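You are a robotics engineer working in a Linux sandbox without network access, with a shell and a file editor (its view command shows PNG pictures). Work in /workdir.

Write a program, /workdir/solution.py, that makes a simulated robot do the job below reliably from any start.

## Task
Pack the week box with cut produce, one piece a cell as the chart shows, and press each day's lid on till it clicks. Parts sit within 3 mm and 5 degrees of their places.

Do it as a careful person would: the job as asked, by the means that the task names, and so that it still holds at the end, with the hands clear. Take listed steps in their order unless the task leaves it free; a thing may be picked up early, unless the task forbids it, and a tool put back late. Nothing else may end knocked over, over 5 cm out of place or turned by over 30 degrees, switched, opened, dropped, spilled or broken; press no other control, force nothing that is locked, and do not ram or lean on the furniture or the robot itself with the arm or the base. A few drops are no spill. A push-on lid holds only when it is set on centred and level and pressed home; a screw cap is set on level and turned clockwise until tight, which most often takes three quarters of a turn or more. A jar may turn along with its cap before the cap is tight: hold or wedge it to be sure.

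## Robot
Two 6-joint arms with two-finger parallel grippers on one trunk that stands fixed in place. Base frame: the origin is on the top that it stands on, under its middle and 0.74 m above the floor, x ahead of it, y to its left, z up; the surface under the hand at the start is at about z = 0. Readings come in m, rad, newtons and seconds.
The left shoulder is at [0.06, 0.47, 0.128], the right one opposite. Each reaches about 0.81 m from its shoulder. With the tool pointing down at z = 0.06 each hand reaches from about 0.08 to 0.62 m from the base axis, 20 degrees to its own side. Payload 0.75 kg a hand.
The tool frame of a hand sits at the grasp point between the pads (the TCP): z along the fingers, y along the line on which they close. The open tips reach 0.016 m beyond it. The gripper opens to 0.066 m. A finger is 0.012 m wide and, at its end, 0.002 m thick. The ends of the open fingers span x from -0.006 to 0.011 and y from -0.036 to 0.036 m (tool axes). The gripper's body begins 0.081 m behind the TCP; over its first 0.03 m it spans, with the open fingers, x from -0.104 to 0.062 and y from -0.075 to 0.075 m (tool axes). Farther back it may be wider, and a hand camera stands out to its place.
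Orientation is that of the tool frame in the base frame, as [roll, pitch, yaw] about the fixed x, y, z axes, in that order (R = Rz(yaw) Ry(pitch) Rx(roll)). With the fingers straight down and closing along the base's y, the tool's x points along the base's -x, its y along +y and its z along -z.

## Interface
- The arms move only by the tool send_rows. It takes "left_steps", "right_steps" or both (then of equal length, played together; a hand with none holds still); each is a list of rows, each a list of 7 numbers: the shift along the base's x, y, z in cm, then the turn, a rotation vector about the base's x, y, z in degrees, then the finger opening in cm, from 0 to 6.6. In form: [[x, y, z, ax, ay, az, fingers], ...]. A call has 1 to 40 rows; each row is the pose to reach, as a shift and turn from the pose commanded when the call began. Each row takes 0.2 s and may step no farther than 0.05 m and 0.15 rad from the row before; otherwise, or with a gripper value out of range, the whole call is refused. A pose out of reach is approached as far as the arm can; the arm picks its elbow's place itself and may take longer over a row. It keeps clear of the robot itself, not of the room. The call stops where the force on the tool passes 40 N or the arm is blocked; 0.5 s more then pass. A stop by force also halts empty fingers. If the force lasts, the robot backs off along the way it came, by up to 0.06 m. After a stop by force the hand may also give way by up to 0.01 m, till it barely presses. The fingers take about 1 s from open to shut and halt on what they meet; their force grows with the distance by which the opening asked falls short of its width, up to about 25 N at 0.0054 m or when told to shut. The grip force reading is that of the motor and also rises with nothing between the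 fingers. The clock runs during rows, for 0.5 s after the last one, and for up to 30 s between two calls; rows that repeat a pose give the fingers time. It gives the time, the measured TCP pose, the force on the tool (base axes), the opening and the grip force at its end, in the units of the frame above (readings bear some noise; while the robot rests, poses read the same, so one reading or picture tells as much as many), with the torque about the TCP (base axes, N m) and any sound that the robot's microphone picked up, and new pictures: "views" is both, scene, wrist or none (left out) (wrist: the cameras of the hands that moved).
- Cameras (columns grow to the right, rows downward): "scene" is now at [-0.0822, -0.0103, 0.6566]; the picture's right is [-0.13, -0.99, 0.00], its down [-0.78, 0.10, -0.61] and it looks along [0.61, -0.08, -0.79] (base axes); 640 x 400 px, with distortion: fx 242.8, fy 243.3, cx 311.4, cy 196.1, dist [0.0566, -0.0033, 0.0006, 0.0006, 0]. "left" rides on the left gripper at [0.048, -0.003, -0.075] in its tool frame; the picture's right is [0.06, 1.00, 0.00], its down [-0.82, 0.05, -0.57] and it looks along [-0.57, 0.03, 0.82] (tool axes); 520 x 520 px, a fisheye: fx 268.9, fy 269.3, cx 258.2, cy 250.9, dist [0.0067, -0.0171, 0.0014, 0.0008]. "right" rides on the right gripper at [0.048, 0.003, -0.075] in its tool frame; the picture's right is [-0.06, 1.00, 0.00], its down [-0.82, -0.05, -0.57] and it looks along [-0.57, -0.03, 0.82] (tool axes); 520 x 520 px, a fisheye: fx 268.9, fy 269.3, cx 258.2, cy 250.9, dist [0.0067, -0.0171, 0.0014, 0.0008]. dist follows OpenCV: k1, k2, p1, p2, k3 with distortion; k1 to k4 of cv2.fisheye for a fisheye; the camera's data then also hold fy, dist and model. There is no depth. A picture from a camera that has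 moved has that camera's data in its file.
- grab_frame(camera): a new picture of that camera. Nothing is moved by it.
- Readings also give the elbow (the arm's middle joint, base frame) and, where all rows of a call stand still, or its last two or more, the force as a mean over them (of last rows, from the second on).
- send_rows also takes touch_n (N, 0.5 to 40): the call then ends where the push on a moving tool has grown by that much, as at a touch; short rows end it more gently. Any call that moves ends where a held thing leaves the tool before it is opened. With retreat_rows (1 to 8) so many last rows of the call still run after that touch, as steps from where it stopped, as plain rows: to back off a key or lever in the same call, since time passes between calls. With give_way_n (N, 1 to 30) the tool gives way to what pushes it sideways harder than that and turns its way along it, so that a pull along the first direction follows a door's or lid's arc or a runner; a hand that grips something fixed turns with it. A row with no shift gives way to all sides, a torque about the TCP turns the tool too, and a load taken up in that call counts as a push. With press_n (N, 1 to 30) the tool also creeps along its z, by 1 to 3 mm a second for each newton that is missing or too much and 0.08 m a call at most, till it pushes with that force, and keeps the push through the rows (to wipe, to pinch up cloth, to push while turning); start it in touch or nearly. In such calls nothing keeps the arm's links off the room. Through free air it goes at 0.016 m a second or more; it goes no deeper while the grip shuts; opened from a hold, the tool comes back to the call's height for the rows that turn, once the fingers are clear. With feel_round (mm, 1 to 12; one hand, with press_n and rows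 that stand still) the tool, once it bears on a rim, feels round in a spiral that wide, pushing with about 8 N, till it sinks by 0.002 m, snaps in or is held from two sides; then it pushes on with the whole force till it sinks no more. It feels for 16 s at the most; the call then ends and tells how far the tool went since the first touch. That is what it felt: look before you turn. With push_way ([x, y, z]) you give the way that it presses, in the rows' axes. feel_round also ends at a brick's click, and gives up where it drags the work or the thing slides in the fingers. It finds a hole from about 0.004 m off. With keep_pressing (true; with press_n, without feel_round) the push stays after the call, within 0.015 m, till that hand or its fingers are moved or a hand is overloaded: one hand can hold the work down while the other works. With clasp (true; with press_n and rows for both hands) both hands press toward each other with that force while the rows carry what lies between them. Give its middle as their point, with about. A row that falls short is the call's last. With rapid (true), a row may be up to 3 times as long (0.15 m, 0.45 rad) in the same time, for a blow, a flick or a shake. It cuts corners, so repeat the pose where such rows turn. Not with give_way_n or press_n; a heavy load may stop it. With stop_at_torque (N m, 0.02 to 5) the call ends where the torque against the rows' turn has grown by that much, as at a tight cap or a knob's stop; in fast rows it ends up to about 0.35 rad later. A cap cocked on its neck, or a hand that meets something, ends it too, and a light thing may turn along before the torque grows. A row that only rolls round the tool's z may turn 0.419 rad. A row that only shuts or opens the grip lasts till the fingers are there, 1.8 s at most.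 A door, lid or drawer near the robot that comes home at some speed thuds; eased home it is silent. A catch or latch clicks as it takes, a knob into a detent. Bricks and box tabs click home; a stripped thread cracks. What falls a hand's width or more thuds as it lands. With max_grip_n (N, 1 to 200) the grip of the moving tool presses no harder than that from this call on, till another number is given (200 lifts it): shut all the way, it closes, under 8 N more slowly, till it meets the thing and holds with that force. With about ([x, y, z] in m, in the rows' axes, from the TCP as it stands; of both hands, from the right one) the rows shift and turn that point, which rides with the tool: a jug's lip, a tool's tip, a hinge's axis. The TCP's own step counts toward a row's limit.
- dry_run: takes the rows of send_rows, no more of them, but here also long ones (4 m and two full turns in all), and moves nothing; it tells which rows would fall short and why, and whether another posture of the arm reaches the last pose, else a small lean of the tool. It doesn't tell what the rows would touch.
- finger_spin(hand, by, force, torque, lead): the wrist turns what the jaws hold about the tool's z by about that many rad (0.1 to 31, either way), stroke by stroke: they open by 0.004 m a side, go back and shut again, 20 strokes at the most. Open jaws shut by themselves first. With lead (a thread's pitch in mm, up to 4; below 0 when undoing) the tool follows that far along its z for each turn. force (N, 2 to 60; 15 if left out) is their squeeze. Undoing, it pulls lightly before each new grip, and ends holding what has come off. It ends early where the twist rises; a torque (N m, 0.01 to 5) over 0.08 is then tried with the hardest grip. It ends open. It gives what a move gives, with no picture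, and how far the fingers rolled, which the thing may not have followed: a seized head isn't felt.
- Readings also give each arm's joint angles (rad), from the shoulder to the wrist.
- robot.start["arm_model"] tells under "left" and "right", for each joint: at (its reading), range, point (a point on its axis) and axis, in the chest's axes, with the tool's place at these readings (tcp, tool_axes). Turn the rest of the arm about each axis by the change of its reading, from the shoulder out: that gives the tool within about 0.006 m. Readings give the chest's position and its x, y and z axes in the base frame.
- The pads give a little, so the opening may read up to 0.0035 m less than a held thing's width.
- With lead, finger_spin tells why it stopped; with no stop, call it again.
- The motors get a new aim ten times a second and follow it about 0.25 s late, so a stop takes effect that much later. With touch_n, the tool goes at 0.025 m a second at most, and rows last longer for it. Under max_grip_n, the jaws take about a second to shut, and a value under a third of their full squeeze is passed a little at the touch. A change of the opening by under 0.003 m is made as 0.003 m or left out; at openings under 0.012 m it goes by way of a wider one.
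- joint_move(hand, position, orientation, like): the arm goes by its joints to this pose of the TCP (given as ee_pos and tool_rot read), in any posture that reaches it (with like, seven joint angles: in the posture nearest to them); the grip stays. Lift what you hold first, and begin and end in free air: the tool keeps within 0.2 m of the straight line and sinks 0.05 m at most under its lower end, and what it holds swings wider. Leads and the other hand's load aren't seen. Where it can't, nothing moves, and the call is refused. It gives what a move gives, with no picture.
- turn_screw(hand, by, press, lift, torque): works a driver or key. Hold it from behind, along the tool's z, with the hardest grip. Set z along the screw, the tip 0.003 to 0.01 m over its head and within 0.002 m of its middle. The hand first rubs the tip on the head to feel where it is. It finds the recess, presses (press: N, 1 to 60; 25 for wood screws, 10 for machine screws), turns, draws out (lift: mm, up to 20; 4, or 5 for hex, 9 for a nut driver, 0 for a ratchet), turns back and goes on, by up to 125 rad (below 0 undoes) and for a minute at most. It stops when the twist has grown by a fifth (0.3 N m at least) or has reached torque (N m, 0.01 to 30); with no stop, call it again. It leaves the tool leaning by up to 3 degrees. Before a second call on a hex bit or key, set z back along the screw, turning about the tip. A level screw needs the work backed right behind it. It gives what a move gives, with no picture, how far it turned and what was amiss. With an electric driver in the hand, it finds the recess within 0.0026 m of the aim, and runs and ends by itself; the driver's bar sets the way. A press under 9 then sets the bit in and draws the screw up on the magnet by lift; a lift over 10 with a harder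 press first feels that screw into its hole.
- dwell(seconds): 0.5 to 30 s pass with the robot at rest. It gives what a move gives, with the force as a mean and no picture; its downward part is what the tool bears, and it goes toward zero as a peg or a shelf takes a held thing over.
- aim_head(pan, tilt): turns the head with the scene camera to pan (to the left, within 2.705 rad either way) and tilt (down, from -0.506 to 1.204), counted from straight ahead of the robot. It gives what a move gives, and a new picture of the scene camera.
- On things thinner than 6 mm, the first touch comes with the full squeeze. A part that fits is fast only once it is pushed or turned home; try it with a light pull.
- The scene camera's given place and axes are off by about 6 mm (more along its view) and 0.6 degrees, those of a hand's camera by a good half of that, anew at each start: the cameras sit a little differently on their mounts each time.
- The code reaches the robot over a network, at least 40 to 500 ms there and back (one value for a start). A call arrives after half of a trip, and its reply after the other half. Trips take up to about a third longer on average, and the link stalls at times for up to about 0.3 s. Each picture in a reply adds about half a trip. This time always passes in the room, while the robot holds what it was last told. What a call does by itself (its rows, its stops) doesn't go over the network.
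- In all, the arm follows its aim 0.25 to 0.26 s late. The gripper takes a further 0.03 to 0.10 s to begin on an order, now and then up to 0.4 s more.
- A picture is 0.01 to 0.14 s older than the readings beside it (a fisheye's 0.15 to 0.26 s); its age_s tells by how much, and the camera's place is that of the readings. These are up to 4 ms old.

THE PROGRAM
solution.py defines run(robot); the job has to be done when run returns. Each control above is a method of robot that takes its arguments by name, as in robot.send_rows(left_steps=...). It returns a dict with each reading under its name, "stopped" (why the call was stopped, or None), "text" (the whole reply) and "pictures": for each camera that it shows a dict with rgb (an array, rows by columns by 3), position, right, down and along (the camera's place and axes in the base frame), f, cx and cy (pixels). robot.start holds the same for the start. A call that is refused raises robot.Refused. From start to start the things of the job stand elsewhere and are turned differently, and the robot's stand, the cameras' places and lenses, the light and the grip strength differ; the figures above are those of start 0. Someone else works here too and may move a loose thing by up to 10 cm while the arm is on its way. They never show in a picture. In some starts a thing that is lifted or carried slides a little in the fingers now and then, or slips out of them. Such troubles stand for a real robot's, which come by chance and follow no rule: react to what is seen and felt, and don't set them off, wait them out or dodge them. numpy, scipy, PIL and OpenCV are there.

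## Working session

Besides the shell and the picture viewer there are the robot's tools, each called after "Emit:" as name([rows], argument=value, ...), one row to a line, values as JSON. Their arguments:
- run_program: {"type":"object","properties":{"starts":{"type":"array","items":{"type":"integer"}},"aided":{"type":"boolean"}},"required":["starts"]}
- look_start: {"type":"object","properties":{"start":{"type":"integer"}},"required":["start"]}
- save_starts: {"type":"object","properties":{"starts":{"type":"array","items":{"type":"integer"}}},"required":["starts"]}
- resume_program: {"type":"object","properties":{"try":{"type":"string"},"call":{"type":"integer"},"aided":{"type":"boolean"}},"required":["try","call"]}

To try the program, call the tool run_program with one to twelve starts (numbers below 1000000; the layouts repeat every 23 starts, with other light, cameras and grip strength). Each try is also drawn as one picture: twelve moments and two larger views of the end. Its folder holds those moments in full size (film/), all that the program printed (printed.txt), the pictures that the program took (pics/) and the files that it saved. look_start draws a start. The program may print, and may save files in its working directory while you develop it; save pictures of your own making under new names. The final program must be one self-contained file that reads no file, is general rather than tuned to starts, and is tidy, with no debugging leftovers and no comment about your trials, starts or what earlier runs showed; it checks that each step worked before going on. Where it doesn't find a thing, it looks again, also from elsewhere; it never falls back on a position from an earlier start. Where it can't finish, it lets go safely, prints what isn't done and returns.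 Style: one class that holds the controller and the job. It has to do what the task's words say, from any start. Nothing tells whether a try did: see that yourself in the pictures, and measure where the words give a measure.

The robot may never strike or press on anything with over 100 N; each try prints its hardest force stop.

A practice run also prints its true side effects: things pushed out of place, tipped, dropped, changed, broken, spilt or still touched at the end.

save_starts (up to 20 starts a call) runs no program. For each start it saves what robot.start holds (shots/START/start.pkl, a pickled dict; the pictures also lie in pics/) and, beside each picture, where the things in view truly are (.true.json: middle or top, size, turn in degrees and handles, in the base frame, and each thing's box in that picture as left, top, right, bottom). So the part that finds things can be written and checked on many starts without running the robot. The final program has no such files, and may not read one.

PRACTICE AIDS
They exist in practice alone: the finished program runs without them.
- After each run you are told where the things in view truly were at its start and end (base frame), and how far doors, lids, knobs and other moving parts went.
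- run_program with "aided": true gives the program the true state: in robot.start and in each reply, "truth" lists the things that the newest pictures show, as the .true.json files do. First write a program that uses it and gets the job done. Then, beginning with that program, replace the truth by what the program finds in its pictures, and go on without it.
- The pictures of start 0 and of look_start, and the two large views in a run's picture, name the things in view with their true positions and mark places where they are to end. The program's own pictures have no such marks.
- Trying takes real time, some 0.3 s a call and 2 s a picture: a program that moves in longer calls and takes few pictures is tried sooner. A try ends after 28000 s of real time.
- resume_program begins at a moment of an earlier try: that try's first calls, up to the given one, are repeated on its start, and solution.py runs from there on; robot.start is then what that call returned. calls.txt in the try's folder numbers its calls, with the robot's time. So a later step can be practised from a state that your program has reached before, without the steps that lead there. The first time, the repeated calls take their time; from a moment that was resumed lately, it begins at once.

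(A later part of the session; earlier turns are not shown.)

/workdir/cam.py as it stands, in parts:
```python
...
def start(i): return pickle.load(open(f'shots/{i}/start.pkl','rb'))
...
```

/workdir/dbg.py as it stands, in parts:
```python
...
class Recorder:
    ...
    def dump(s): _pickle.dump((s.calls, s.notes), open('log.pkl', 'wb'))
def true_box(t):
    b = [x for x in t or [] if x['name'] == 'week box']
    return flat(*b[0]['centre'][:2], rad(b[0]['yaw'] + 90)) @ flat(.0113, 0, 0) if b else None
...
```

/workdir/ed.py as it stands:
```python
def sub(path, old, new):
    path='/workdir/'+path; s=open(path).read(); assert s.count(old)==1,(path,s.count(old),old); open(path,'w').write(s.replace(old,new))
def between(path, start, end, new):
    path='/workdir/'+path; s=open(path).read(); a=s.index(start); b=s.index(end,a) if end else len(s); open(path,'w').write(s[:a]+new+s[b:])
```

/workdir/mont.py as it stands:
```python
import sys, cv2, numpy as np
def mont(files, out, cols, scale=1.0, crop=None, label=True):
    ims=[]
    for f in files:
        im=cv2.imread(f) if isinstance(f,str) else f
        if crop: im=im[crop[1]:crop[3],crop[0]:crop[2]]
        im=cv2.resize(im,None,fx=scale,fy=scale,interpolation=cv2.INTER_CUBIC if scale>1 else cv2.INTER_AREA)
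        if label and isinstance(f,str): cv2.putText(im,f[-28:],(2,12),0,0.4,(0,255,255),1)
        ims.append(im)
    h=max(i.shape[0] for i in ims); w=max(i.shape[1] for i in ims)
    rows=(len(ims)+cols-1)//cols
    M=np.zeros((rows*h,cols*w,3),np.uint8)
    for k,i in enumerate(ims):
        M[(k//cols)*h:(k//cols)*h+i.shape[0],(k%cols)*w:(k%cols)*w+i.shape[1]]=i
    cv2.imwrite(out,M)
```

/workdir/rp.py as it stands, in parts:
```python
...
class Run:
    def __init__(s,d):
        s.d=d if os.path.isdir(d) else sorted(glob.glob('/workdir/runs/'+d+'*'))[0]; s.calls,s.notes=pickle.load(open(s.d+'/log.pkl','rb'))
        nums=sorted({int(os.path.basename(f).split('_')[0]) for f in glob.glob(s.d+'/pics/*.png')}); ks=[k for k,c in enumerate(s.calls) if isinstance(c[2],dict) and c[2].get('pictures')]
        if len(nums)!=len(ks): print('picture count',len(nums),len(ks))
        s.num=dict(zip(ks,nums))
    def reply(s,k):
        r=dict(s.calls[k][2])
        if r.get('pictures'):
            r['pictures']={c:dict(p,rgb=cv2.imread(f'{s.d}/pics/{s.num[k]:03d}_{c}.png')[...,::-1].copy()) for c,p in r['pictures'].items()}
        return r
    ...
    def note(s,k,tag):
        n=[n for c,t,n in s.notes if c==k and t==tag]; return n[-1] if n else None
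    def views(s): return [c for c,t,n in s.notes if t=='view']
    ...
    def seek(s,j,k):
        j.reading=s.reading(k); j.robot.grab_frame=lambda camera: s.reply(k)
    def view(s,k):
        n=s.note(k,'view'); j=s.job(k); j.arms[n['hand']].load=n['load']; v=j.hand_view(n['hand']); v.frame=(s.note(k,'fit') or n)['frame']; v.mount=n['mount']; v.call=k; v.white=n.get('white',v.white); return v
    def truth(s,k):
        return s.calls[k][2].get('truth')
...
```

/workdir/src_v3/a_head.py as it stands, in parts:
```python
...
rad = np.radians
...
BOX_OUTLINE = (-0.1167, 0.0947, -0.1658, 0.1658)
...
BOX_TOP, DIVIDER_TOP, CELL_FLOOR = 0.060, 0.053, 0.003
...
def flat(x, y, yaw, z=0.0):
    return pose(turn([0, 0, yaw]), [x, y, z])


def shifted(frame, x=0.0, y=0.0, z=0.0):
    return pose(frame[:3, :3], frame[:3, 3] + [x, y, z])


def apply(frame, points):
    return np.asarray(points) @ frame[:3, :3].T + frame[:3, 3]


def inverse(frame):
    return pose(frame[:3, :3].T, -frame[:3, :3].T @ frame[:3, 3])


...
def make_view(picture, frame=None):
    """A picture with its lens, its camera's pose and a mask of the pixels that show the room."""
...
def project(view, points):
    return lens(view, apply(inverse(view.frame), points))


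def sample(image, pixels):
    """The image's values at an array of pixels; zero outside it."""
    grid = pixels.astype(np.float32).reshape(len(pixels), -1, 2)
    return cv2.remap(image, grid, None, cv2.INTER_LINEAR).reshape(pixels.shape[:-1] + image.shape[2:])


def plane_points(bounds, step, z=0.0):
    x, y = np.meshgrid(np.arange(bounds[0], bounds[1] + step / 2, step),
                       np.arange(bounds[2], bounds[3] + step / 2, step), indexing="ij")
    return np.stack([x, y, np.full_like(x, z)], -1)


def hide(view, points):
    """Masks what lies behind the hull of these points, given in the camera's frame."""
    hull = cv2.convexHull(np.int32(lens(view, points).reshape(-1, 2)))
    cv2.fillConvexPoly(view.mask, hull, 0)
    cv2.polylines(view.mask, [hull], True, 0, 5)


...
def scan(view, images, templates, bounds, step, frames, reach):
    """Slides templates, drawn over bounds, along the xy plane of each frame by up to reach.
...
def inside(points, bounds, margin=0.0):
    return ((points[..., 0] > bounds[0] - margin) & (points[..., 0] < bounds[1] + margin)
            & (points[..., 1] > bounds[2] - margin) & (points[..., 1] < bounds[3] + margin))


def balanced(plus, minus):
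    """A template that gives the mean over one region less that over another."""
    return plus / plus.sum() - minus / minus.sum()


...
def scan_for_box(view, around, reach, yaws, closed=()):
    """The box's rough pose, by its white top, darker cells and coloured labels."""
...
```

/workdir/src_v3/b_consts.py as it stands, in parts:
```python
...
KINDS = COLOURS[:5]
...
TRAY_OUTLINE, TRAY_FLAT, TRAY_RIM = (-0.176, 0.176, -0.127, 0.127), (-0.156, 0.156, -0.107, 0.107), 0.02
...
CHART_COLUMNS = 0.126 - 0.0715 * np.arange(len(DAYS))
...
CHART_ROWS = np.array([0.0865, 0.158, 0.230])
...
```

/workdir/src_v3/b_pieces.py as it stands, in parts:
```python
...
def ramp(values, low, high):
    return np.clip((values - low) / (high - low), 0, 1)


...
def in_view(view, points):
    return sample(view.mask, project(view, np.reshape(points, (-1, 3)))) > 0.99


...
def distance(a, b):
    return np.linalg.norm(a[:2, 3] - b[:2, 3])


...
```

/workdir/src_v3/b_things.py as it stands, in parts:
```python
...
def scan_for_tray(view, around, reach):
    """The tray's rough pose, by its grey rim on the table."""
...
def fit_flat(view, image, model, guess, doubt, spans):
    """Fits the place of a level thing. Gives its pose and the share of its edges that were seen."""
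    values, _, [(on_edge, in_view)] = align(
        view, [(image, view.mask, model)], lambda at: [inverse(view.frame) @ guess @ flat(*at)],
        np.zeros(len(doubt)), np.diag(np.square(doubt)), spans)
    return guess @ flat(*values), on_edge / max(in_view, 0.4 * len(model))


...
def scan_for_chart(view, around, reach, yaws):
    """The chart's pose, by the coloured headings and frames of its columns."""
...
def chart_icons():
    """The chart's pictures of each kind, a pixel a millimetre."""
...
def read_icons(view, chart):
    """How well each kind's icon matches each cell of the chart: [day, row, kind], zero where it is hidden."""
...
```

View /workdir/v/a.png

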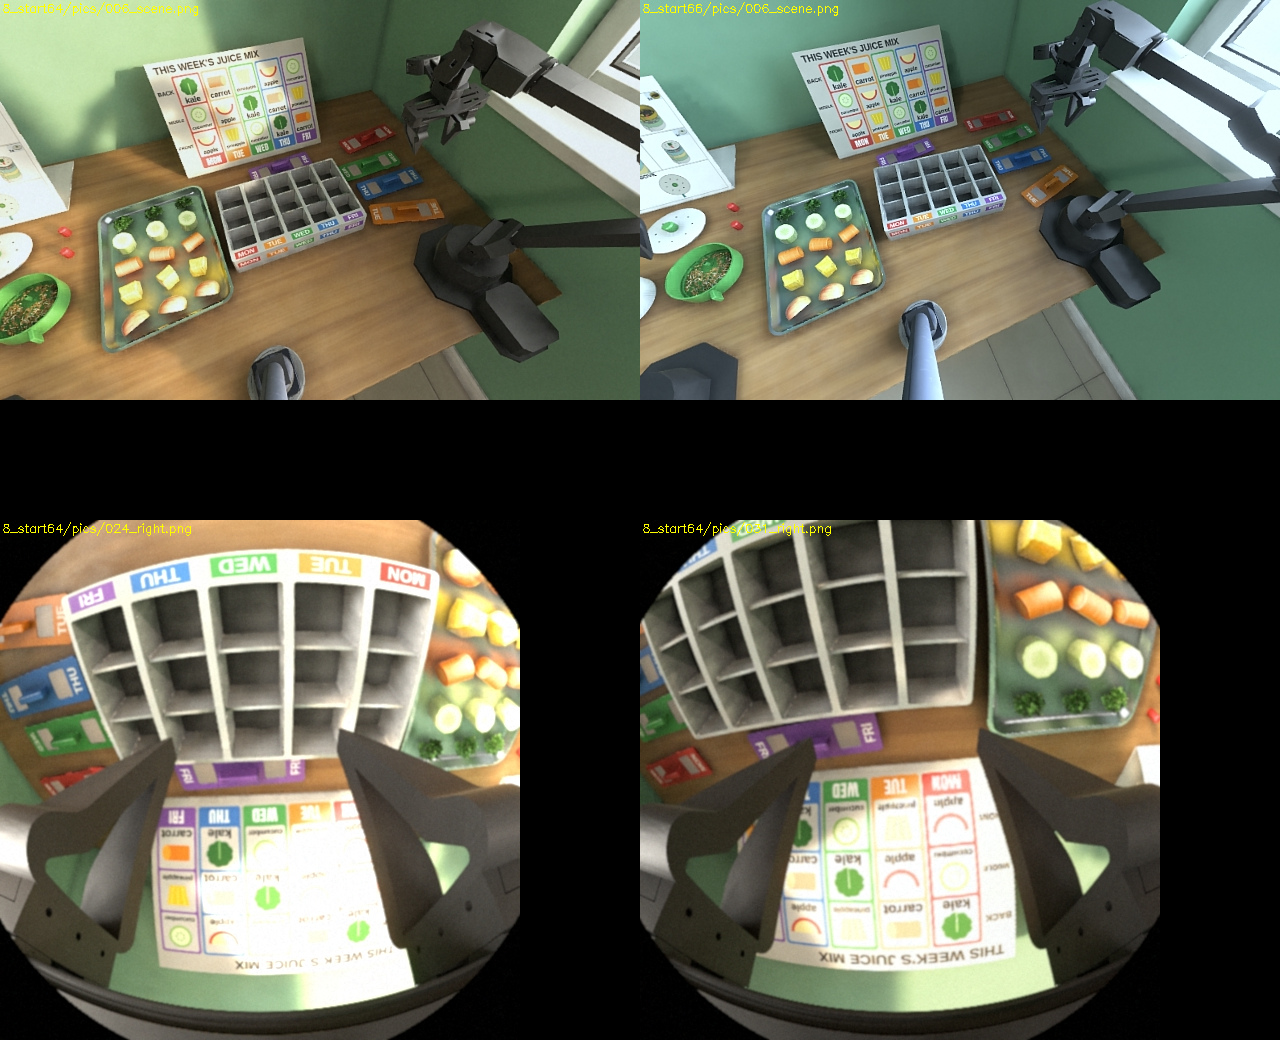

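Emit:
save_starts(starts=[70,71,72,73,74,75,76,77,78,79,80,81,82,83,84,85,86,87,88,89])

```text
shots/70: start.pkl, pics/000_scene.true.json, pics/000_right.true.json, pics/000_left.true.json
shots/71: start.pkl, pics/000_scene.true.json, pics/000_right.true.json, pics/000_left.true.json
shots/72: start.pkl, pics/000_scene.true.json, pics/000_right.true.json, pics/000_left.true.json
shots/73: start.pkl, pics/000_scene.true.json, pics/000_right.true.json, pics/000_left.true.json
shots/74: start.pkl, pics/000_scene.true.json, pics/000_right.true.json, pics/000_left.true.json
shots/75: start.pkl, pics/000_scene.true.json, pics/000_right.true.json, pics/000_left.true.json
shots/76: start.pkl, pics/000_scene.true.json, pics/000_right.true.json, pics/000_left.true.json
shots/77: start.pkl, pics/000_scene.true.json, pics/000_right.true.json, pics/000_left.true.json
shots/78: start.pkl, pics/000_scene.true.json, pics/000_right.true.json, pics/000_left.true.json
shots/79: start.pkl, pics/000_scene.true.json, pics/000_right.true.json, pics/000_left.true.json
shots/80: start.pkl, pics/000_scene.true.json, pics/000_right.true.json, pics/000_left.true.json
shots/81: start.pkl, pics/000_scene.true.json, pics/000_right.true.json, pics/000_left.true.json
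shots/82: start.pkl, pics/000_scene.true.json, pics/000_right.true.json, pics/000_left.true.json
shots/83: start.pkl, pics/000_scene.true.json, pics/000_right.true.json, pics/000_left.true.json
shots/84: start.pkl, pics/000_scene.true.json, pics/000_right.true.json, pics/000_left.true.json
shots/85: start.pkl, pics/000_scene.true.json, pics/000_right.true.json, pics/000_left.true.json
shots/86: start.pkl, pics/000_scene.true.json, pics/000_right.true.json, pics/000_left.true.json
shots/87: start.pkl, pics/000_scene.true.json, pics/000_right.true.json, pics/000_left.true.json
shots/88: start.pkl, pics/000_scene.true.json, pics/000_right.true.json, pics/000_left.true.json
shots/89: start.pkl, pics/000_scene.true.json, pics/000_right.true.json, pics/000_left.true.json
```

```bash
cd /workdir; ls shots | wc -l; ls shots | tr '\n' ' '; ls shots/70 shots/70/pics; cat > t80.py <<'E'
from rp import *
R=Run('028_start64')
for k,c in enumerate(R.calls):
    if isinstance(c[2],dict) and c[2].get('pictures'): print(k,R.num[k],list(c[2]['pictures']),end='; ')
hv=make_view(R.reply([k for k,c in enumerate(R.calls) if c[0]=='grab_frame'][0])['pictures']['scene'])
s,card=scan_for_chart(hv,flat(0.56,-0.1,0),(0.15,0.25),rad(np.arange(-20,21,5))); print(s)
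def show(m):
    r=np.sort(m,2); print(' | '.join(' '.join('%s%.2f/%.2f'%(KINDS[m[d,w].argmax()][:2],r[d,w,-1],r[d,w,-2]) for w in range(3)) for d in range(5)))
show(read_icons(hv,card))
foot=lambda c: flat(*c[:2,3],np.arctan2(-c[0,1],c[1,1]))
for k in R.views()[6:]:
    v=R.view(k); s,c=scan_for_chart(v,foot(card),(0.04,0.04),rad(np.arange(-10,11,2.5))); print(k,round(s,2),(c[:3,3]-card[:3,3]).round(3)); show(read_icons(v,c))
E
python3 t80.py
```

```text
60
0 1 10 11 12 13 14 15 16 17 18 19 2 20 21 22 23 24 25 26 27 28 29 3 30 31 32 33 34 35 36 37 38 39 4 5 6 7 70 71 72 73 74 75 76 77 78 79 8 80 81 82 83 84 85 86 87 88 89 9 shots/70:
pics
start.pkl

shots/70/pics:
000_left.json
000_left.png
000_left.true.json
000_right.json
000_right.png
000_right.true.json
000_scene.json
000_scene.png
000_scene.true.json
0 0 ['scene', 'right', 'left']; 5 6 ['scene']; 7 9 ['right']; 9 11 ['right']; 11 14 ['right']; 13 16 ['right']; 15 19 ['right']; 17 21 ['right']; 19 24 ['right']; 21 26 ['right']; 23 29 ['right']; 25 31 ['right']; 27 34 ['right']; 29 36 ['scene']; 1.3644549
ap0.81/0.47 cu0.83/0.53 ka0.93/0.54 | pi0.93/0.61 ap0.74/0.43 ca0.81/0.63 | cu0.31/0.21 ka0.92/0.61 pi0.95/0.64 | ka0.94/0.48 ca0.91/0.64 ap0.65/0.50 | ca0.93/0.66 pi0.93/0.67 cu0.77/0.40
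19 0.81 [ 0.017 -0.012 -0.013]
ap0.00/0.00 ap0.00/0.00 ka0.79/0.64 | ap0.00/0.00 ap0.47/0.37 pi0.69/0.63 | cu0.30/0.23 ka0.79/0.64 ap0.00/0.00 | ka0.97/0.53 pi0.73/0.73 ap0.57/0.42 | ca0.95/0.63 pi0.96/0.64 cu0.81/0.38
21 0.72 [ 0.01  -0.009 -0.008]
ap0.88/0.42 cu0.70/0.22 ka0.87/0.64 | pi0.86/0.55 ap0.89/0.42 ca0.77/0.75 | cu0.36/0.25 ka0.88/0.65 pi0.87/0.57 | ap0.00/0.00 ap0.00/0.00 ap0.60/0.46 | ap0.00/0.00 ap0.00/0.00 ap0.00/0.00
23 0.69 [ 0.01  -0.012 -0.008]
ap0.00/0.00 ap0.00/0.00 ap0.00/0.00 | ap0.00/0.00 ap0.00/0.00 ap0.00/0.00 | cu0.37/0.24 ka0.80/0.63 ap0.00/0.00 | ka0.97/0.50 pi0.72/0.71 ap0.58/0.39 | ca0.94/0.64 pi0.96/0.65 cu0.84/0.40
25 0.91 [ 0.01  -0.009 -0.008]
ap0.92/0.41 cu0.78/0.26 ka0.90/0.62 | pi0.97/0.59 ap0.93/0.41 ca0.89/0.71 | cu0.39/0.24 ka0.91/0.62 pi0.97/0.61 | ap0.00/0.00 ap0.00/0.00 ap0.63/0.46 | ap0.00/0.00 ap0.00/0.00 ap0.00/0.00
27 0.79 [ 0.01  -0.009 -0.008]
ap0.00/0.00 ap0.00/0.00 ap0.00/0.00 | ap0.00/0.00 ap0.84/0.41 pi0.75/0.71 | cu0.42/0.22 ka0.85/0.62 ap0.00/0.00 | ka0.96/0.51 ca0.77/0.72 ap0.63/0.40 | ap0.00/0.00 ap0.00/0.00 cu0.81/0.40
```

Emit:
save_starts(starts=[90,91,92,93,94,95,96,97,98,99,100,101,102,103,104,105,106,107,108,109])

```text
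shots/90: start.pkl, pics/000_scene.true.json, pics/000_right.true.json, pics/000_left.true.json
shots/91: start.pkl, pics/000_scene.true.json, pics/000_right.true.json, pics/000_left.true.json
shots/92: start.pkl, pics/000_scene.true.json, pics/000_right.true.json, pics/000_left.true.json
shots/93: start.pkl, pics/000_scene.true.json, pics/000_right.true.json, pics/000_left.true.json
shots/94: start.pkl, pics/000_scene.true.json, pics/000_right.true.json, pics/000_left.true.json
shots/95: start.pkl, pics/000_scene.true.json, pics/000_right.true.json, pics/000_left.true.json
shots/96: start.pkl, pics/000_scene.true.json, pics/000_right.true.json, pics/000_left.true.json
shots/97: start.pkl, pics/000_scene.true.json, pics/000_right.true.json, pics/000_left.true.json
shots/98: start.pkl, pics/000_scene.true.json, pics/000_right.true.json, pics/000_left.true.json
shots/99: start.pkl, pics/000_scene.true.json, pics/000_right.true.json, pics/000_left.true.json
shots/100: start.pkl, pics/000_scene.true.json, pics/000_right.true.json, pics/000_left.true.json
shots/101: start.pkl, pics/000_scene.true.json, pics/000_right.true.json, pics/000_left.true.json
shots/102: start.pkl, pics/000_scene.true.json, pics/000_right.true.json, pics/000_left.true.json
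shots/103: start.pkl, pics/000_scene.true.json, pics/000_right.true.json, pics/000_left.true.json
shots/104: start.pkl, pics/000_scene.true.json, pics/000_right.true.json, pics/000_left.true.json
shots/105: start.pkl, pics/000_scene.true.json, pics/000_right.true.json, pics/000_left.true.json
shots/106: start.pkl, pics/000_scene.true.json, pics/000_right.true.json, pics/000_left.true.json
shots/107: start.pkl, pics/000_scene.true.json, pics/000_right.true.json, pics/000_left.true.json
shots/108: start.pkl, pics/000_scene.true.json, pics/000_right.true.json, pics/000_left.true.json
shots/109: start.pkl, pics/000_scene.true.json, pics/000_right.true.json, pics/000_left.true.json
```

Emit:
save_starts(starts=[110,111,112,113,114,115,116,117,118,119,120,121,122,123,124,125,126,127,128,129])

```text
shots/110: start.pkl, pics/000_scene.true.json, pics/000_right.true.json, pics/000_left.true.json
shots/111: start.pkl, pics/000_scene.true.json, pics/000_right.true.json, pics/000_left.true.json
shots/112: start.pkl, pics/000_scene.true.json, pics/000_right.true.json, pics/000_left.true.json
shots/113: start.pkl, pics/000_scene.true.json, pics/000_right.true.json, pics/000_left.true.json
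shots/114: start.pkl, pics/000_scene.true.json, pics/000_right.true.json, pics/000_left.true.json
shots/115: start.pkl, pics/000_scene.true.json, pics/000_right.true.json, pics/000_left.true.json
shots/116: start.pkl, pics/000_scene.true.json, pics/000_right.true.json, pics/000_left.true.json
shots/117: start.pkl, pics/000_scene.true.json, pics/000_right.true.json, pics/000_left.true.json
shots/118: start.pkl, pics/000_scene.true.json, pics/000_right.true.json, pics/000_left.true.json
shots/119: start.pkl, pics/000_scene.true.json, pics/000_right.true.json, pics/000_left.true.json
shots/120: start.pkl, pics/000_scene.true.json, pics/000_right.true.json, pics/000_left.true.json
shots/121: start.pkl, pics/000_scene.true.json, pics/000_right.true.json, pics/000_left.true.json
shots/122: start.pkl, pics/000_scene.true.json, pics/000_right.true.json, pics/000_left.true.json
shots/123: start.pkl, pics/000_scene.true.json, pics/000_right.true.json, pics/000_left.true.json
shots/124: start.pkl, pics/000_scene.true.json, pics/000_right.true.json, pics/000_left.true.json
shots/125: start.pkl, pics/000_scene.true.json, pics/000_right.true.json, pics/000_left.true.json
shots/126: start.pkl, pics/000_scene.true.json, pics/000_right.true.json, pics/000_left.true.json
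shots/127: start.pkl, pics/000_scene.true.json, pics/000_right.true.json, pics/000_left.true.json
shots/128: start.pkl, pics/000_scene.true.json, pics/000_right.true.json, pics/000_left.true.json
shots/129: start.pkl, pics/000_scene.true.json, pics/000_right.true.json, pics/000_left.true.json
```

Emit:
save_starts(starts=[130,131,132,133,134,135,136,137,138,139,140,141,142,143,144,145,146,147,148,149])

```text
shots/130: start.pkl, pics/000_scene.true.json, pics/000_right.true.json, pics/000_left.true.json
shots/131: start.pkl, pics/000_scene.true.json, pics/000_right.true.json, pics/000_left.true.json
shots/132: start.pkl, pics/000_scene.true.json, pics/000_right.true.json, pics/000_left.true.json
shots/133: start.pkl, pics/000_scene.true.json, pics/000_right.true.json, pics/000_left.true.json
shots/134: start.pkl, pics/000_scene.true.json, pics/000_right.true.json, pics/000_left.true.json
shots/135: start.pkl, pics/000_scene.true.json, pics/000_right.true.json, pics/000_left.true.json
shots/136: start.pkl, pics/000_scene.true.json, pics/000_right.true.json, pics/000_left.true.json
shots/137: start.pkl, pics/000_scene.true.json, pics/000_right.true.json, pics/000_left.true.json
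shots/138: start.pkl, pics/000_scene.true.json, pics/000_right.true.json, pics/000_left.true.json
shots/139: start.pkl, pics/000_scene.true.json, pics/000_right.true.json, pics/000_left.true.json
shots/140: start.pkl, pics/000_scene.true.json, pics/000_right.true.json, pics/000_left.true.json
shots/141: start.pkl, pics/000_scene.true.json, pics/000_right.true.json, pics/000_left.true.json
shots/142: start.pkl, pics/000_scene.true.json, pics/000_right.true.json, pics/000_left.true.json
shots/143: start.pkl, pics/000_scene.true.json, pics/000_right.true.json, pics/000_left.true.json
shots/144: start.pkl, pics/000_scene.true.json, pics/000_right.true.json, pics/000_left.true.json
shots/145: start.pkl, pics/000_scene.true.json, pics/000_right.true.json, pics/000_left.true.json
shots/146: start.pkl, pics/000_scene.true.json, pics/000_right.true.json, pics/000_left.true.json
shots/147: start.pkl, pics/000_scene.true.json, pics/000_right.true.json, pics/000_left.true.json
shots/148: start.pkl, pics/000_scene.true.json, pics/000_right.true.json, pics/000_left.true.json
shots/149: start.pkl, pics/000_scene.true.json, pics/000_right.true.json, pics/000_left.true.json
```

```bash
cd /workdir; python3 -c "
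import json
T=json.load(open('shots/70/pics/000_scene.true.json'))
print(type(T)); T=T if isinstance(T,list) else T.get('things',T)
for t in T:
    if t['name'].split()[0] not in ('apple','carrot','kale','cucumber','pineapple'): print(t['name'],t['centre'],t.get('yaw'))
"; ls runs | tr '\n' ' '; du -sh runs
```

```text
<class 'dict'>
week box [0.323, -0.142, 0.03] -97.0
003_start8 004_start3 005_start3 005_start8 006_start1 006_start2 007_start2 007_start4 008_start4 008_start5 009_start10 009_start11 009_start12 009_start13 009_start14 009_start15 009_start16 009_start17 009_start6 009_start7 009_start8 009_start9 010_start1 010_start2 010_start9 011_start1 011_start2 011_start3 011_start4 011_start5 011_start6 012_start3 013_start3 014_start3 014_start9 015_start14 015_start3 016_start1 016_start14 016_start2 016_start3 016_start4 016_start5 017_start2 018_start11 019_start11 019_start2 020_start11 021_start46 021_start48 021_start52 021_start53 021_start54 021_start55 021_start56 021_start57 021_start58 021_start59 022_start53 022_start54 022_start57 023_start53 023_start54 024_start53 024_start54 024_start57 024_start60 024_start61 024_start62 025_start54 025_start61 026_start53 026_start57 026_start61 026_start62 027_start53 027_start61 027_start62 028_start63 028_start64 028_start65 028_start66 028_start67 028_start68 3.1G	runs
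```

```bash
cd /workdir; cat > t81.py <<'E'
from rp import *
from multiprocessing import Pool
cv2.setNumThreads(1)
def one(s):
    st=pickle.load(open(f'shots/{s}/start.pkl','rb')); v=make_view(st['pictures']['scene'])
    T=json.load(open(f'shots/{s}/pics/000_scene.true.json')); T=T['things']
    tb=true_box(T); P=np.array([t['centre'] for t in T if t['name'].split()[0] in KINDS])
    sb,b=scan_for_box(v,flat(0.33,-0.05,0),(0.2,0.35),rad(np.arange(-30,31,3)))
    stt,t=scan_for_tray(v,flat(0.33,0.05,0),(0.2,0.35))
    sc,c=scan_for_chart(v,flat(0.56,-0.1,0),(0.15,0.25),rad(np.arange(-20,21,5)))
    return dict(s=s,sb=sb,box=b,eb=distance(b,tb) if tb is not None else -1,st=stt,tray=t,et=np.linalg.norm(t[:2,3]-P.mean(0)[:2]),P=P,sc=sc,card=c,tb=tb)
if __name__=='__main__':
    S=sorted(int(x) for x in os.listdir('shots'))
    res=Pool(2).map(one,S); pickle.dump(res,open('head.pkl','wb'))
    for key,err in (('sb','eb'),('st','et'),('sc',None)):
        print(key,np.percentile([r[key] for r in res],[0,5,25,50,100]).round(2),[(r['s'],round(float(r[key]),2),err and round(1000*r[err])) for r in sorted(res,key=lambda r:r[key])[:14]])
        if err: print('  err',[(r['s'],round(float(r[key]),2),round(1000*r[err])) for r in sorted(res,key=lambda r:-r[err])[:8]])
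E
time python3 t81.py
```

```text
sb [0.65 0.83 0.96 1.03 1.35] [(4, 0.65, 18), (5, 0.68, 6), (144, 0.74, 7), (22, 0.76, 5), (8, 0.77, 18), (147, 0.77, 8), (126, 0.83, 0), (101, 0.84, 8), (19, 0.84, 9), (78, 0.85, 7), (113, 0.86, 12), (122, 0.86, 15), (107, 0.86, 10), (136, 0.87, 16)]
  err [(18, 1.12, 19), (130, 0.93, 18), (138, 1.15, 18), (8, 0.77, 18), (4, 0.65, 18), (134, 1.24, 17), (120, 1.02, 17), (136, 0.87, 16)]
st [0.5  0.75 0.98 1.07 1.47] [(81, 0.5, 11), (133, 0.64, 6), (122, 0.65, 35), (114, 0.68, 8), (136, 0.71, 14), (123, 0.75, 8), (129, 0.75, 291), (31, 0.79, 14), (130, 0.79, 21), (90, 0.79, 22), (113, 0.83, 13), (98, 0.83, 10), (120, 0.85, 15), (116, 0.85, 11)]
  err [(129, 0.75, 291), (122, 0.65, 35), (138, 1.28, 25), (8, 0.87, 24), (90, 0.79, 22), (130, 0.79, 21), (18, 1.03, 21), (11, 1.07, 19)]
sc [0.57 0.74 1.03 1.21 2.07] [(17, 0.57, None), (6, 0.69, None), (4, 0.7, None), (75, 0.71, None), (13, 0.72, None), (84, 0.73, None), (136, 0.74, None), (129, 0.75, None), (131, 0.85, None), (104, 0.85, None), (139, 0.86, None), (144, 0.89, None), (126, 0.89, None), (72, 0.9, None)]
real	3m15.323s
user	6m19.846s
sys	0m2.552s
```

```bash
cd /workdir; python3 -c "
from mont import mont
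mont([f'shots/{s}/pics/000_scene.png' for s in (81,133,122,129,114,136,17,75,84)],'v/a.png',3,0.75)"
```

```text
(no output)
```

View /workdir/v/a.png

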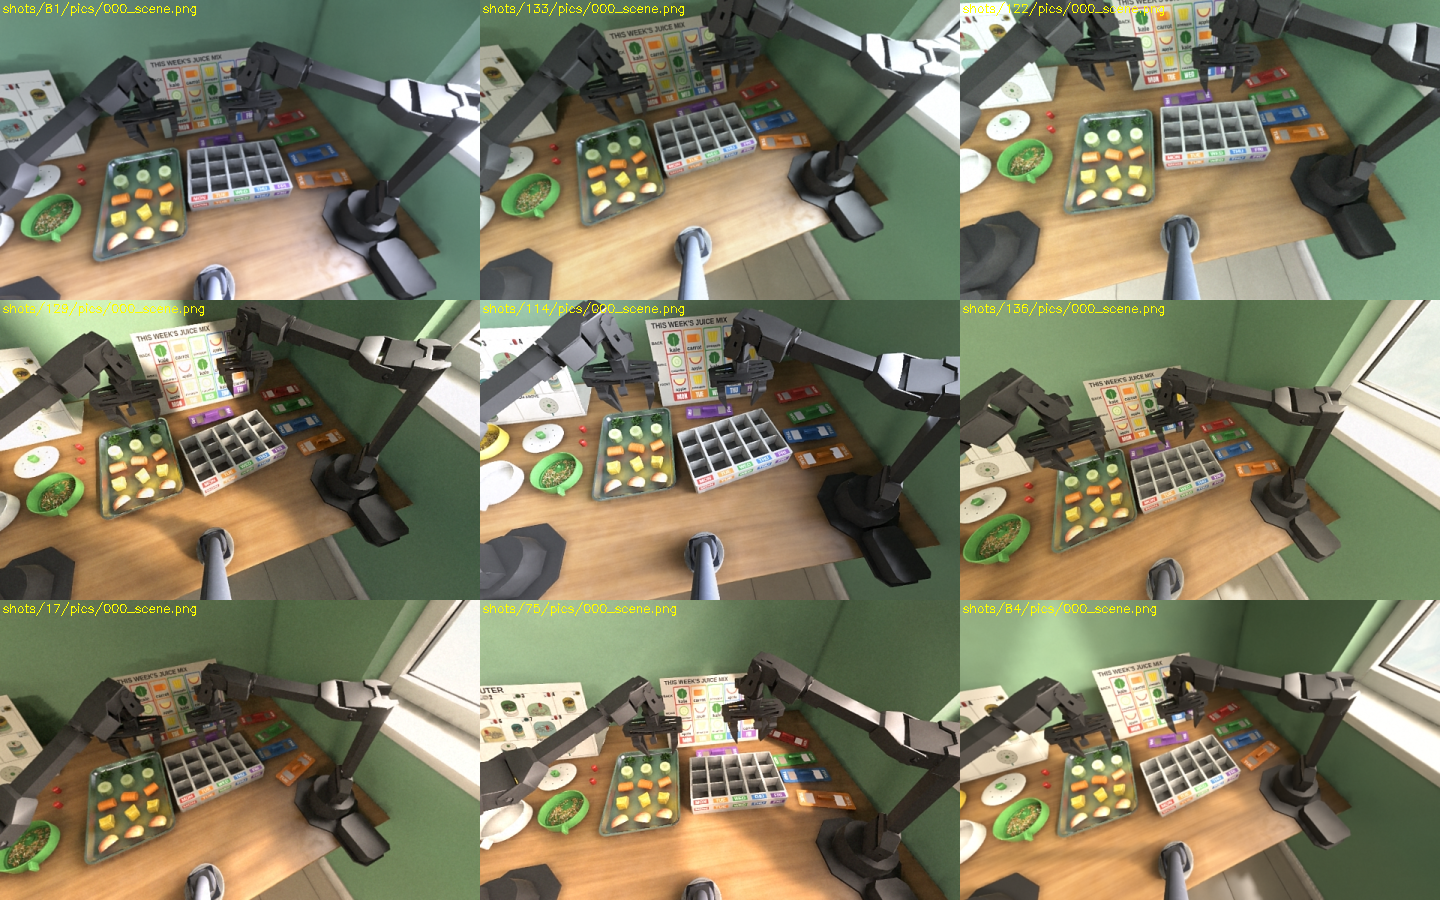

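```bash
cd /workdir; cat > t82.py <<'E'
from rp import *
from multiprocessing import Pool
cv2.setNumThreads(1)
H={r['s']:r for r in pickle.load(open('head.pkl','rb'))}
def scan2(view, around, reach, mode):
    step = 0.004
    bounds = np.array(TRAY_OUTLINE) + [-0.016, 0.016, -0.016, 0.016]
    points = plane_points(bounds, step)
    tray = inside(points, TRAY_OUTLINE)
    frames = [around @ flat(0, 0, yaw, TRAY_RIM) for yaw in rad(np.arange(-30, 31, 3))]
    red = view.log[...,0]-view.log[...,1] if mode==0 else view.log[...,0]-(view.log[...,1]+view.log[...,2])/2
    P=apply(around, plane_points((-0.25,0.25,-0.3,0.3),0.01).reshape(-1,3))
    wood=np.percentile(sample(red,project(view,P))[in_view(view,P)],75)
    grey = 2*ramp(wood-red, *((0.06,0.18),(0.1,0.26))[mode])-1
    score, frame = scan(view, [grey], [balanced(tray & ~inside(points, TRAY_OUTLINE, -0.016), ~tray)], bounds, step, frames, reach)
    return score, shifted(frame, z=-TRAY_RIM)
def one(s):
    if s==66:
        R=Run('028_start66'); v=make_view(R.reply(5)['pictures']['scene']); P=np.array([t['centre'] for t in R.truth(0) if t['name'].split()[0] in KINDS]); box=true_box(R.truth(0))
    else:
        st=pickle.load(open(f'shots/{s}/start.pkl','rb')); v=make_view(st['pictures']['scene']); P=H[s]['P']; box=H[s]['box']
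    hide(v,apply(inverse(v.frame)@box,[(x,y,z) for x in BOX_OUTLINE[:2] for y in BOX_OUTLINE[2:] for z in (0,BOX_TOP)]))
    out=[]
    for m in (0,1):
        sc,t=scan2(v,flat(0.33,0.05,0),(0.2,0.35),m); out.append((round(float(sc),2),round(1000*np.linalg.norm(t[:2,3]-P.mean(0)[:2])),s))
    return out
if __name__=='__main__':
    res=Pool(2).map(one,list(H)+[66])
    for m in (0,1):
        r=sorted(x[m] for x in res); print(np.percentile([x[0] for x in r],[0,5,25,50,100]),r[:8],'\n  err',sorted(r,key=lambda x:-x[1])[:5],res[-1][m])
E
time python3 t82.py
```

```text
[0.8  0.97 1.14 1.23 1.54] [(0.8, 10, 129), (0.85, 32, 136), (0.87, 16, 31), (0.87, 20, 90), (0.9, 10, 122), (0.91, 19, 8), (0.97, 8, 96), (0.99, 6, 101)] 
  err [(0.85, 32, 136), (1.4, 25, 138), (1.02, 23, 130), (1.22, 21, 18), (0.87, 20, 90)] (1.4, 4, 66)
[0.78 0.95 1.1  1.19 1.53] [(0.78, 9, 129), (0.81, 22, 90), (0.82, 14, 136), (0.84, 14, 31), (0.9, 10, 122), (0.93, 24, 8), (0.95, 8, 132), (0.95, 9, 96)] 
  err [(1.41, 25, 138), (0.93, 24, 8), (1.03, 23, 130), (0.81, 22, 90), (1.14, 21, 18)] (1.4, 1, 66)
real	0m13.795s
user	0m24.263s
sys	0m1.393s
```

```bash
cd /workdir; python3 - <<'E'
from ed import *
between('src/b_things.py','def scan_for_tray(','def fit_flat(','''def scan_for_tray(view, around, reach, box):
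    """The tray's rough pose, by a rim that is less red than the table. So is the box, which is left out."""
    step = 0.004
    bounds = np.array(TRAY_OUTLINE) + [-0.016, 0.016, -0.016, 0.016]
    points = plane_points(bounds, step)
    tray = inside(points, TRAY_OUTLINE)
    frames = [around @ flat(0, 0, yaw, TRAY_RIM) for yaw in rad(np.arange(-30, 31, 3))]
    red = view.log[..., 0] - view.log[..., 1]
    table = apply(around, plane_points((-0.25, 0.25, -0.3, 0.3), 0.01).reshape(-1, 3))
    grey = 2 * ramp(np.percentile(sample(red * view.mask, project(view, table)), 80) - red, 0.06, 0.18) - 1
    corners = apply(box, list(product(BOX_OUTLINE[:2], BOX_OUTLINE[2:], (0, BOX_TOP))))
    cv2.fillConvexPoly(grey, cv2.convexHull(np.int32(project(view, corners))), 0)
    score, frame = scan(view, [grey], [balanced(tray & ~inside(points, TRAY_OUTLINE, -0.016), ~tray)], bounds, step, frames, reach)
    return score, shifted(frame, z=-TRAY_RIM)


''')
E
grep -n "def between" -A8 ed.py; sed -n 1,30p src/b_things.py
cat > t83.py <<'E'
from rp import *
from multiprocessing import Pool
cv2.setNumThreads(1)
foot=lambda c: flat(*c[:2,3],np.arctan2(-c[0,1],c[1,1]))
def patches(v,c,tag):
    out=[]
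    for day,row in np.ndindex(5,3):
        points = plane_points((-0.027, 0.027, -0.031, 0.031), 0.001)[::-1, ::-1] + [CHART_ROWS[row] + 0.0075, CHART_COLUMNS[day], 0]
        px=project(v,apply(c,points))
        if sample(v.mask,px).min()>0.99: out.append((tag,day,row,sample(v.rgb,px)))
    return out
def one(d):
    try:
        R=Run(d); s=int(d.split('start')[1])
        ks=[k for k,c in enumerate(R.calls[:12]) if c[0]=='grab_frame' and c[1]['camera']=='scene']
        if not ks: return []
        hv=make_view(R.reply(ks[0])['pictures']['scene'])
        sc,card=scan_for_chart(hv,flat(0.56,-0.1,0),(0.15,0.25),rad(np.arange(-20,21,5)))
        out=patches(hv,card,(s,'head',round(float(sc),2)))
        V=[k for k in R.views() if R.note(k,'view')['hand']=='right' and k<32]
        for k in V[6:]+V[:1]:
            v=R.view(k); sc,c=scan_for_chart(v,foot(card),(0.04,0.04),rad(np.arange(-10,11,2.5)))
            if sc>0.55: out+=patches(v,c,(s,k,round(float(sc),2)))
        return out
    except Exception as e:
        print(d,repr(e)); return []
if __name__=='__main__':
    D={}
    for d in sorted(glob.glob('runs/*')):
        if os.path.exists(d+'/log.pkl') and d[5:8]>='009': D[d.split('start')[1]]=d
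    res=sum(Pool(2).map(one,list(D.values())),[]); pickle.dump(res,open('icons.pkl','wb')); print(len(res),sorted({r[0][0] for r in res}))
E
time python3 t83.py
```

```text
3:def between(path, start, end, new):
4-    path='/workdir/'+path; s=open(path).read(); a=s.index(start); b=s.index(end,a) if end else len(s); open(path,'w').write(s[:a]+new+s[b:])


# ---------------------------------------------------------------- tray, lids and chart

def warmth(view):
    """A grey picture in which the table is light and the steel tray dark."""
    return view.log[..., 0] - view.log[..., 2]


def scan_for_tray(view, around, reach, box):
    """The tray's rough pose, by a rim that is less red than the table. So is the box, which is left out."""
    step = 0.004
    bounds = np.array(TRAY_OUTLINE) + [-0.016, 0.016, -0.016, 0.016]
    points = plane_points(bounds, step)
    tray = inside(points, TRAY_OUTLINE)
    frames = [around @ flat(0, 0, yaw, TRAY_RIM) for yaw in rad(np.arange(-30, 31, 3))]
    red = view.log[..., 0] - view.log[..., 1]
    table = apply(around, plane_points((-0.25, 0.25, -0.3, 0.3), 0.01).reshape(-1, 3))
    grey = 2 * ramp(np.percentile(sample(red * view.mask, project(view, table)), 80) - red, 0.06, 0.18) - 1
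    corners = apply(box, list(product(BOX_OUTLINE[:2], BOX_OUTLINE[2:], (0, BOX_TOP))))
    cv2.fillConvexPoly(grey, cv2.convexHull(np.int32(project(view, corners))), 0)
    score, frame = scan(view, [grey], [balanced(tray & ~inside(points, TRAY_OUTLINE, -0.016), ~tray)], bounds, step, frames, reach)
    return score, shifted(frame, z=-TRAY_RIM)


def fit_flat(view, image, model, guess, doubt, spans):
    """Fits the place of a level thing. Gives its pose and the share of its edges that were seen."""
    values, _, [(on_edge, in_view)] = align(
        view, [(image, view.mask, model)], lambda at: [inverse(view.frame) @ guess @ flat(*at)],
        np.zeros(len(doubt)), np.diag(np.square(doubt)), spans)
1653 [1, 2, 3, 4, 5, 6, 7, 8, 9, 10, 11, 12, 13, 14, 15, 16, 17, 46, 48, 52, 53, 54, 55, 56, 57, 58, 59, 60, 61, 62, 63, 64, 65, 66, 67, 68]
real	1m34.301s
user	2m48.284s
sys	0m2.072s
```

```bash
cd /workdir; cat > t84.py <<'E'
from rp import *
CH=[['apple','cucumber','kale'],['pineapple','apple','carrot'],['cucumber','kale','pineapple'],['kale','carrot','apple'],['carrot','pineapple','cucumber']]
D=pickle.load(open('icons.pkl','rb'))
rng=np.random.default_rng(0)
def lit(p):
    # sun edge across the patch
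    a=rng.uniform(0,6.28); y,x=np.indices(p.shape[:2]); t=(x-31)*np.cos(a)+(y-27)*np.sin(a)-rng.uniform(-25,25)
    w=1/(1+np.exp(-t/rng.uniform(1.5,7))); p=p*(rng.uniform(140,200)/np.percentile(p.max(2),90))
    return np.uint8(np.clip(p*(1+w[...,None]*rng.uniform(0.3,1.0)*np.array([1.1,1,0.8])),0,255))
D2=[(t,d,r,lit(p)) for t,d,r,p in D[::2]]
icons=[np.exp(i)-40 for i in chart_icons()]
def make(lum,sig,gains,poly=False):
    O=np.float32([[lum,1,0.4],[lum,-1,0.4],[lum,0,-0.8]])
    def prep(im):
        x=np.log(np.float32(im)+40)@O
        return x-cv2.GaussianBlur(x,(0,0),sig) if sig else x
    I=[[prep(np.minimum(np.pad(i,((5,5),(5,5),(0,0)),'edge')*g,255))[5:-5,5:-5] for g in gains] for i in icons]
    return lambda p: np.array([max(cv2.matchTemplate(prep(p),t,cv2.TM_CCOEFF_NORMED).max() for t in ts) for ts in I])
def ev(name,f):
    s=name
    for X in (D,D2):
        M=np.array([f(p) for t,d,r,p in X]); k=np.array([KINDS.index(CH[d][r]) for t,d,r,p in X]); tr=M[np.arange(len(k)),k]; M2=M.copy(); M2[np.arange(len(k)),k]=-1; mg=tr-M2.max(1)
        s+=' | wrong %.3f low(<.5) %.3f mg1/5/25/50 %s'%((mg<0).mean(),(tr<.5).mean(),np.percentile(mg,[1,5,25,50]).round(2))
    print(s)
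if __name__=='__main__':
  for lum,sig,g in ((.33,0,[1]),(.15,0,[1]),(.05,0,[1]),(.33,8,[1]),(.15,8,[1]),(.15,5,[1]),(.15,12,[1]),(.15,8,[1,1.6]),(.15,8,[1,1.5,2.3]),(.08,8,[1,1.5,2.3])):
    ev('%.2f %d %s'%(lum,sig,g),make(lum,sig,g))
E
time python3 t84.py; python3 - <<'E'
from t84 import *
ims=[]
for kind in KINDS:
    X=[p for t,d,r,p in D if CH[d][r]==kind and t[1]!='head']; 
    A=np.mean([p/np.percentile(p.reshape(-1,3),90,axis=0)*235 for p in X],0)
    ims+= [np.uint8(np.clip(A,0,255))[...,::-1], np.uint8(np.pad(icons[KINDS.index(kind)],((5,5),(5,5),(0,0)),'edge'))[...,::-1]]+[p[...,::-1] for t,d,r,p in D if CH[d][r]==kind and t[0]==64][:6]
mont(ims,'v/a.png',8,2.5)
E
```

```text
0.33 0 [1] | wrong 0.003 low(<.5) 0.011 mg1/5/25/50 [0.07 0.25 0.31 0.36] | wrong 0.012 low(<.5) 0.114 mg1/5/25/50 [-0.01  0.1   0.25  0.31]
0.15 0 [1] | wrong 0.007 low(<.5) 0.010 mg1/5/25/50 [0.06 0.2  0.29 0.34] | wrong 0.008 low(<.5) 0.041 mg1/5/25/50 [0.03 0.13 0.27 0.32]
0.05 0 [1] | wrong 0.008 low(<.5) 0.008 mg1/5/25/50 [0.02 0.13 0.28 0.33] | wrong 0.007 low(<.5) 0.015 mg1/5/25/50 [0.01 0.11 0.27 0.33]
0.33 8 [1] | wrong 0.003 low(<.5) 0.006 mg1/5/25/50 [0.18 0.29 0.39 0.44] | wrong 0.006 low(<.5) 0.018 mg1/5/25/50 [0.07 0.24 0.37 0.43]
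0.15 8 [1] | wrong 0.002 low(<.5) 0.006 mg1/5/25/50 [0.15 0.25 0.39 0.45] | wrong 0.002 low(<.5) 0.011 mg1/5/25/50 [0.09 0.23 0.38 0.45]
0.15 5 [1] | wrong 0.005 low(<.5) 0.008 mg1/5/25/50 [0.12 0.21 0.37 0.44] | wrong 0.001 low(<.5) 0.013 mg1/5/25/50 [0.1  0.21 0.36 0.43]
0.15 12 [1] | wrong 0.004 low(<.5) 0.005 mg1/5/25/50 [0.13 0.25 0.35 0.41] | wrong 0.002 low(<.5) 0.011 mg1/5/25/50 [0.08 0.22 0.35 0.4 ]
0.15 8 [1, 1.6] | wrong 0.002 low(<.5) 0.005 mg1/5/25/50 [0.16 0.25 0.39 0.45] | wrong 0.002 low(<.5) 0.008 mg1/5/25/50 [0.12 0.24 0.38 0.45]
0.15 8 [1, 1.5, 2.3] | wrong 0.002 low(<.5) 0.005 mg1/5/25/50 [0.17 0.25 0.39 0.45] | wrong 0.002 low(<.5) 0.008 mg1/5/25/50 [0.13 0.24 0.38 0.45]
0.08 8 [1, 1.5, 2.3] | wrong 0.002 low(<.5) 0.005 mg1/5/25/50 [0.12 0.23 0.39 0.46] | wrong 0.002 low(<.5) 0.008 mg1/5/25/50 [0.12 0.23 0.38 0.45]
real	3m34.167s
user	3m34.179s
sys	0m0.104s
```

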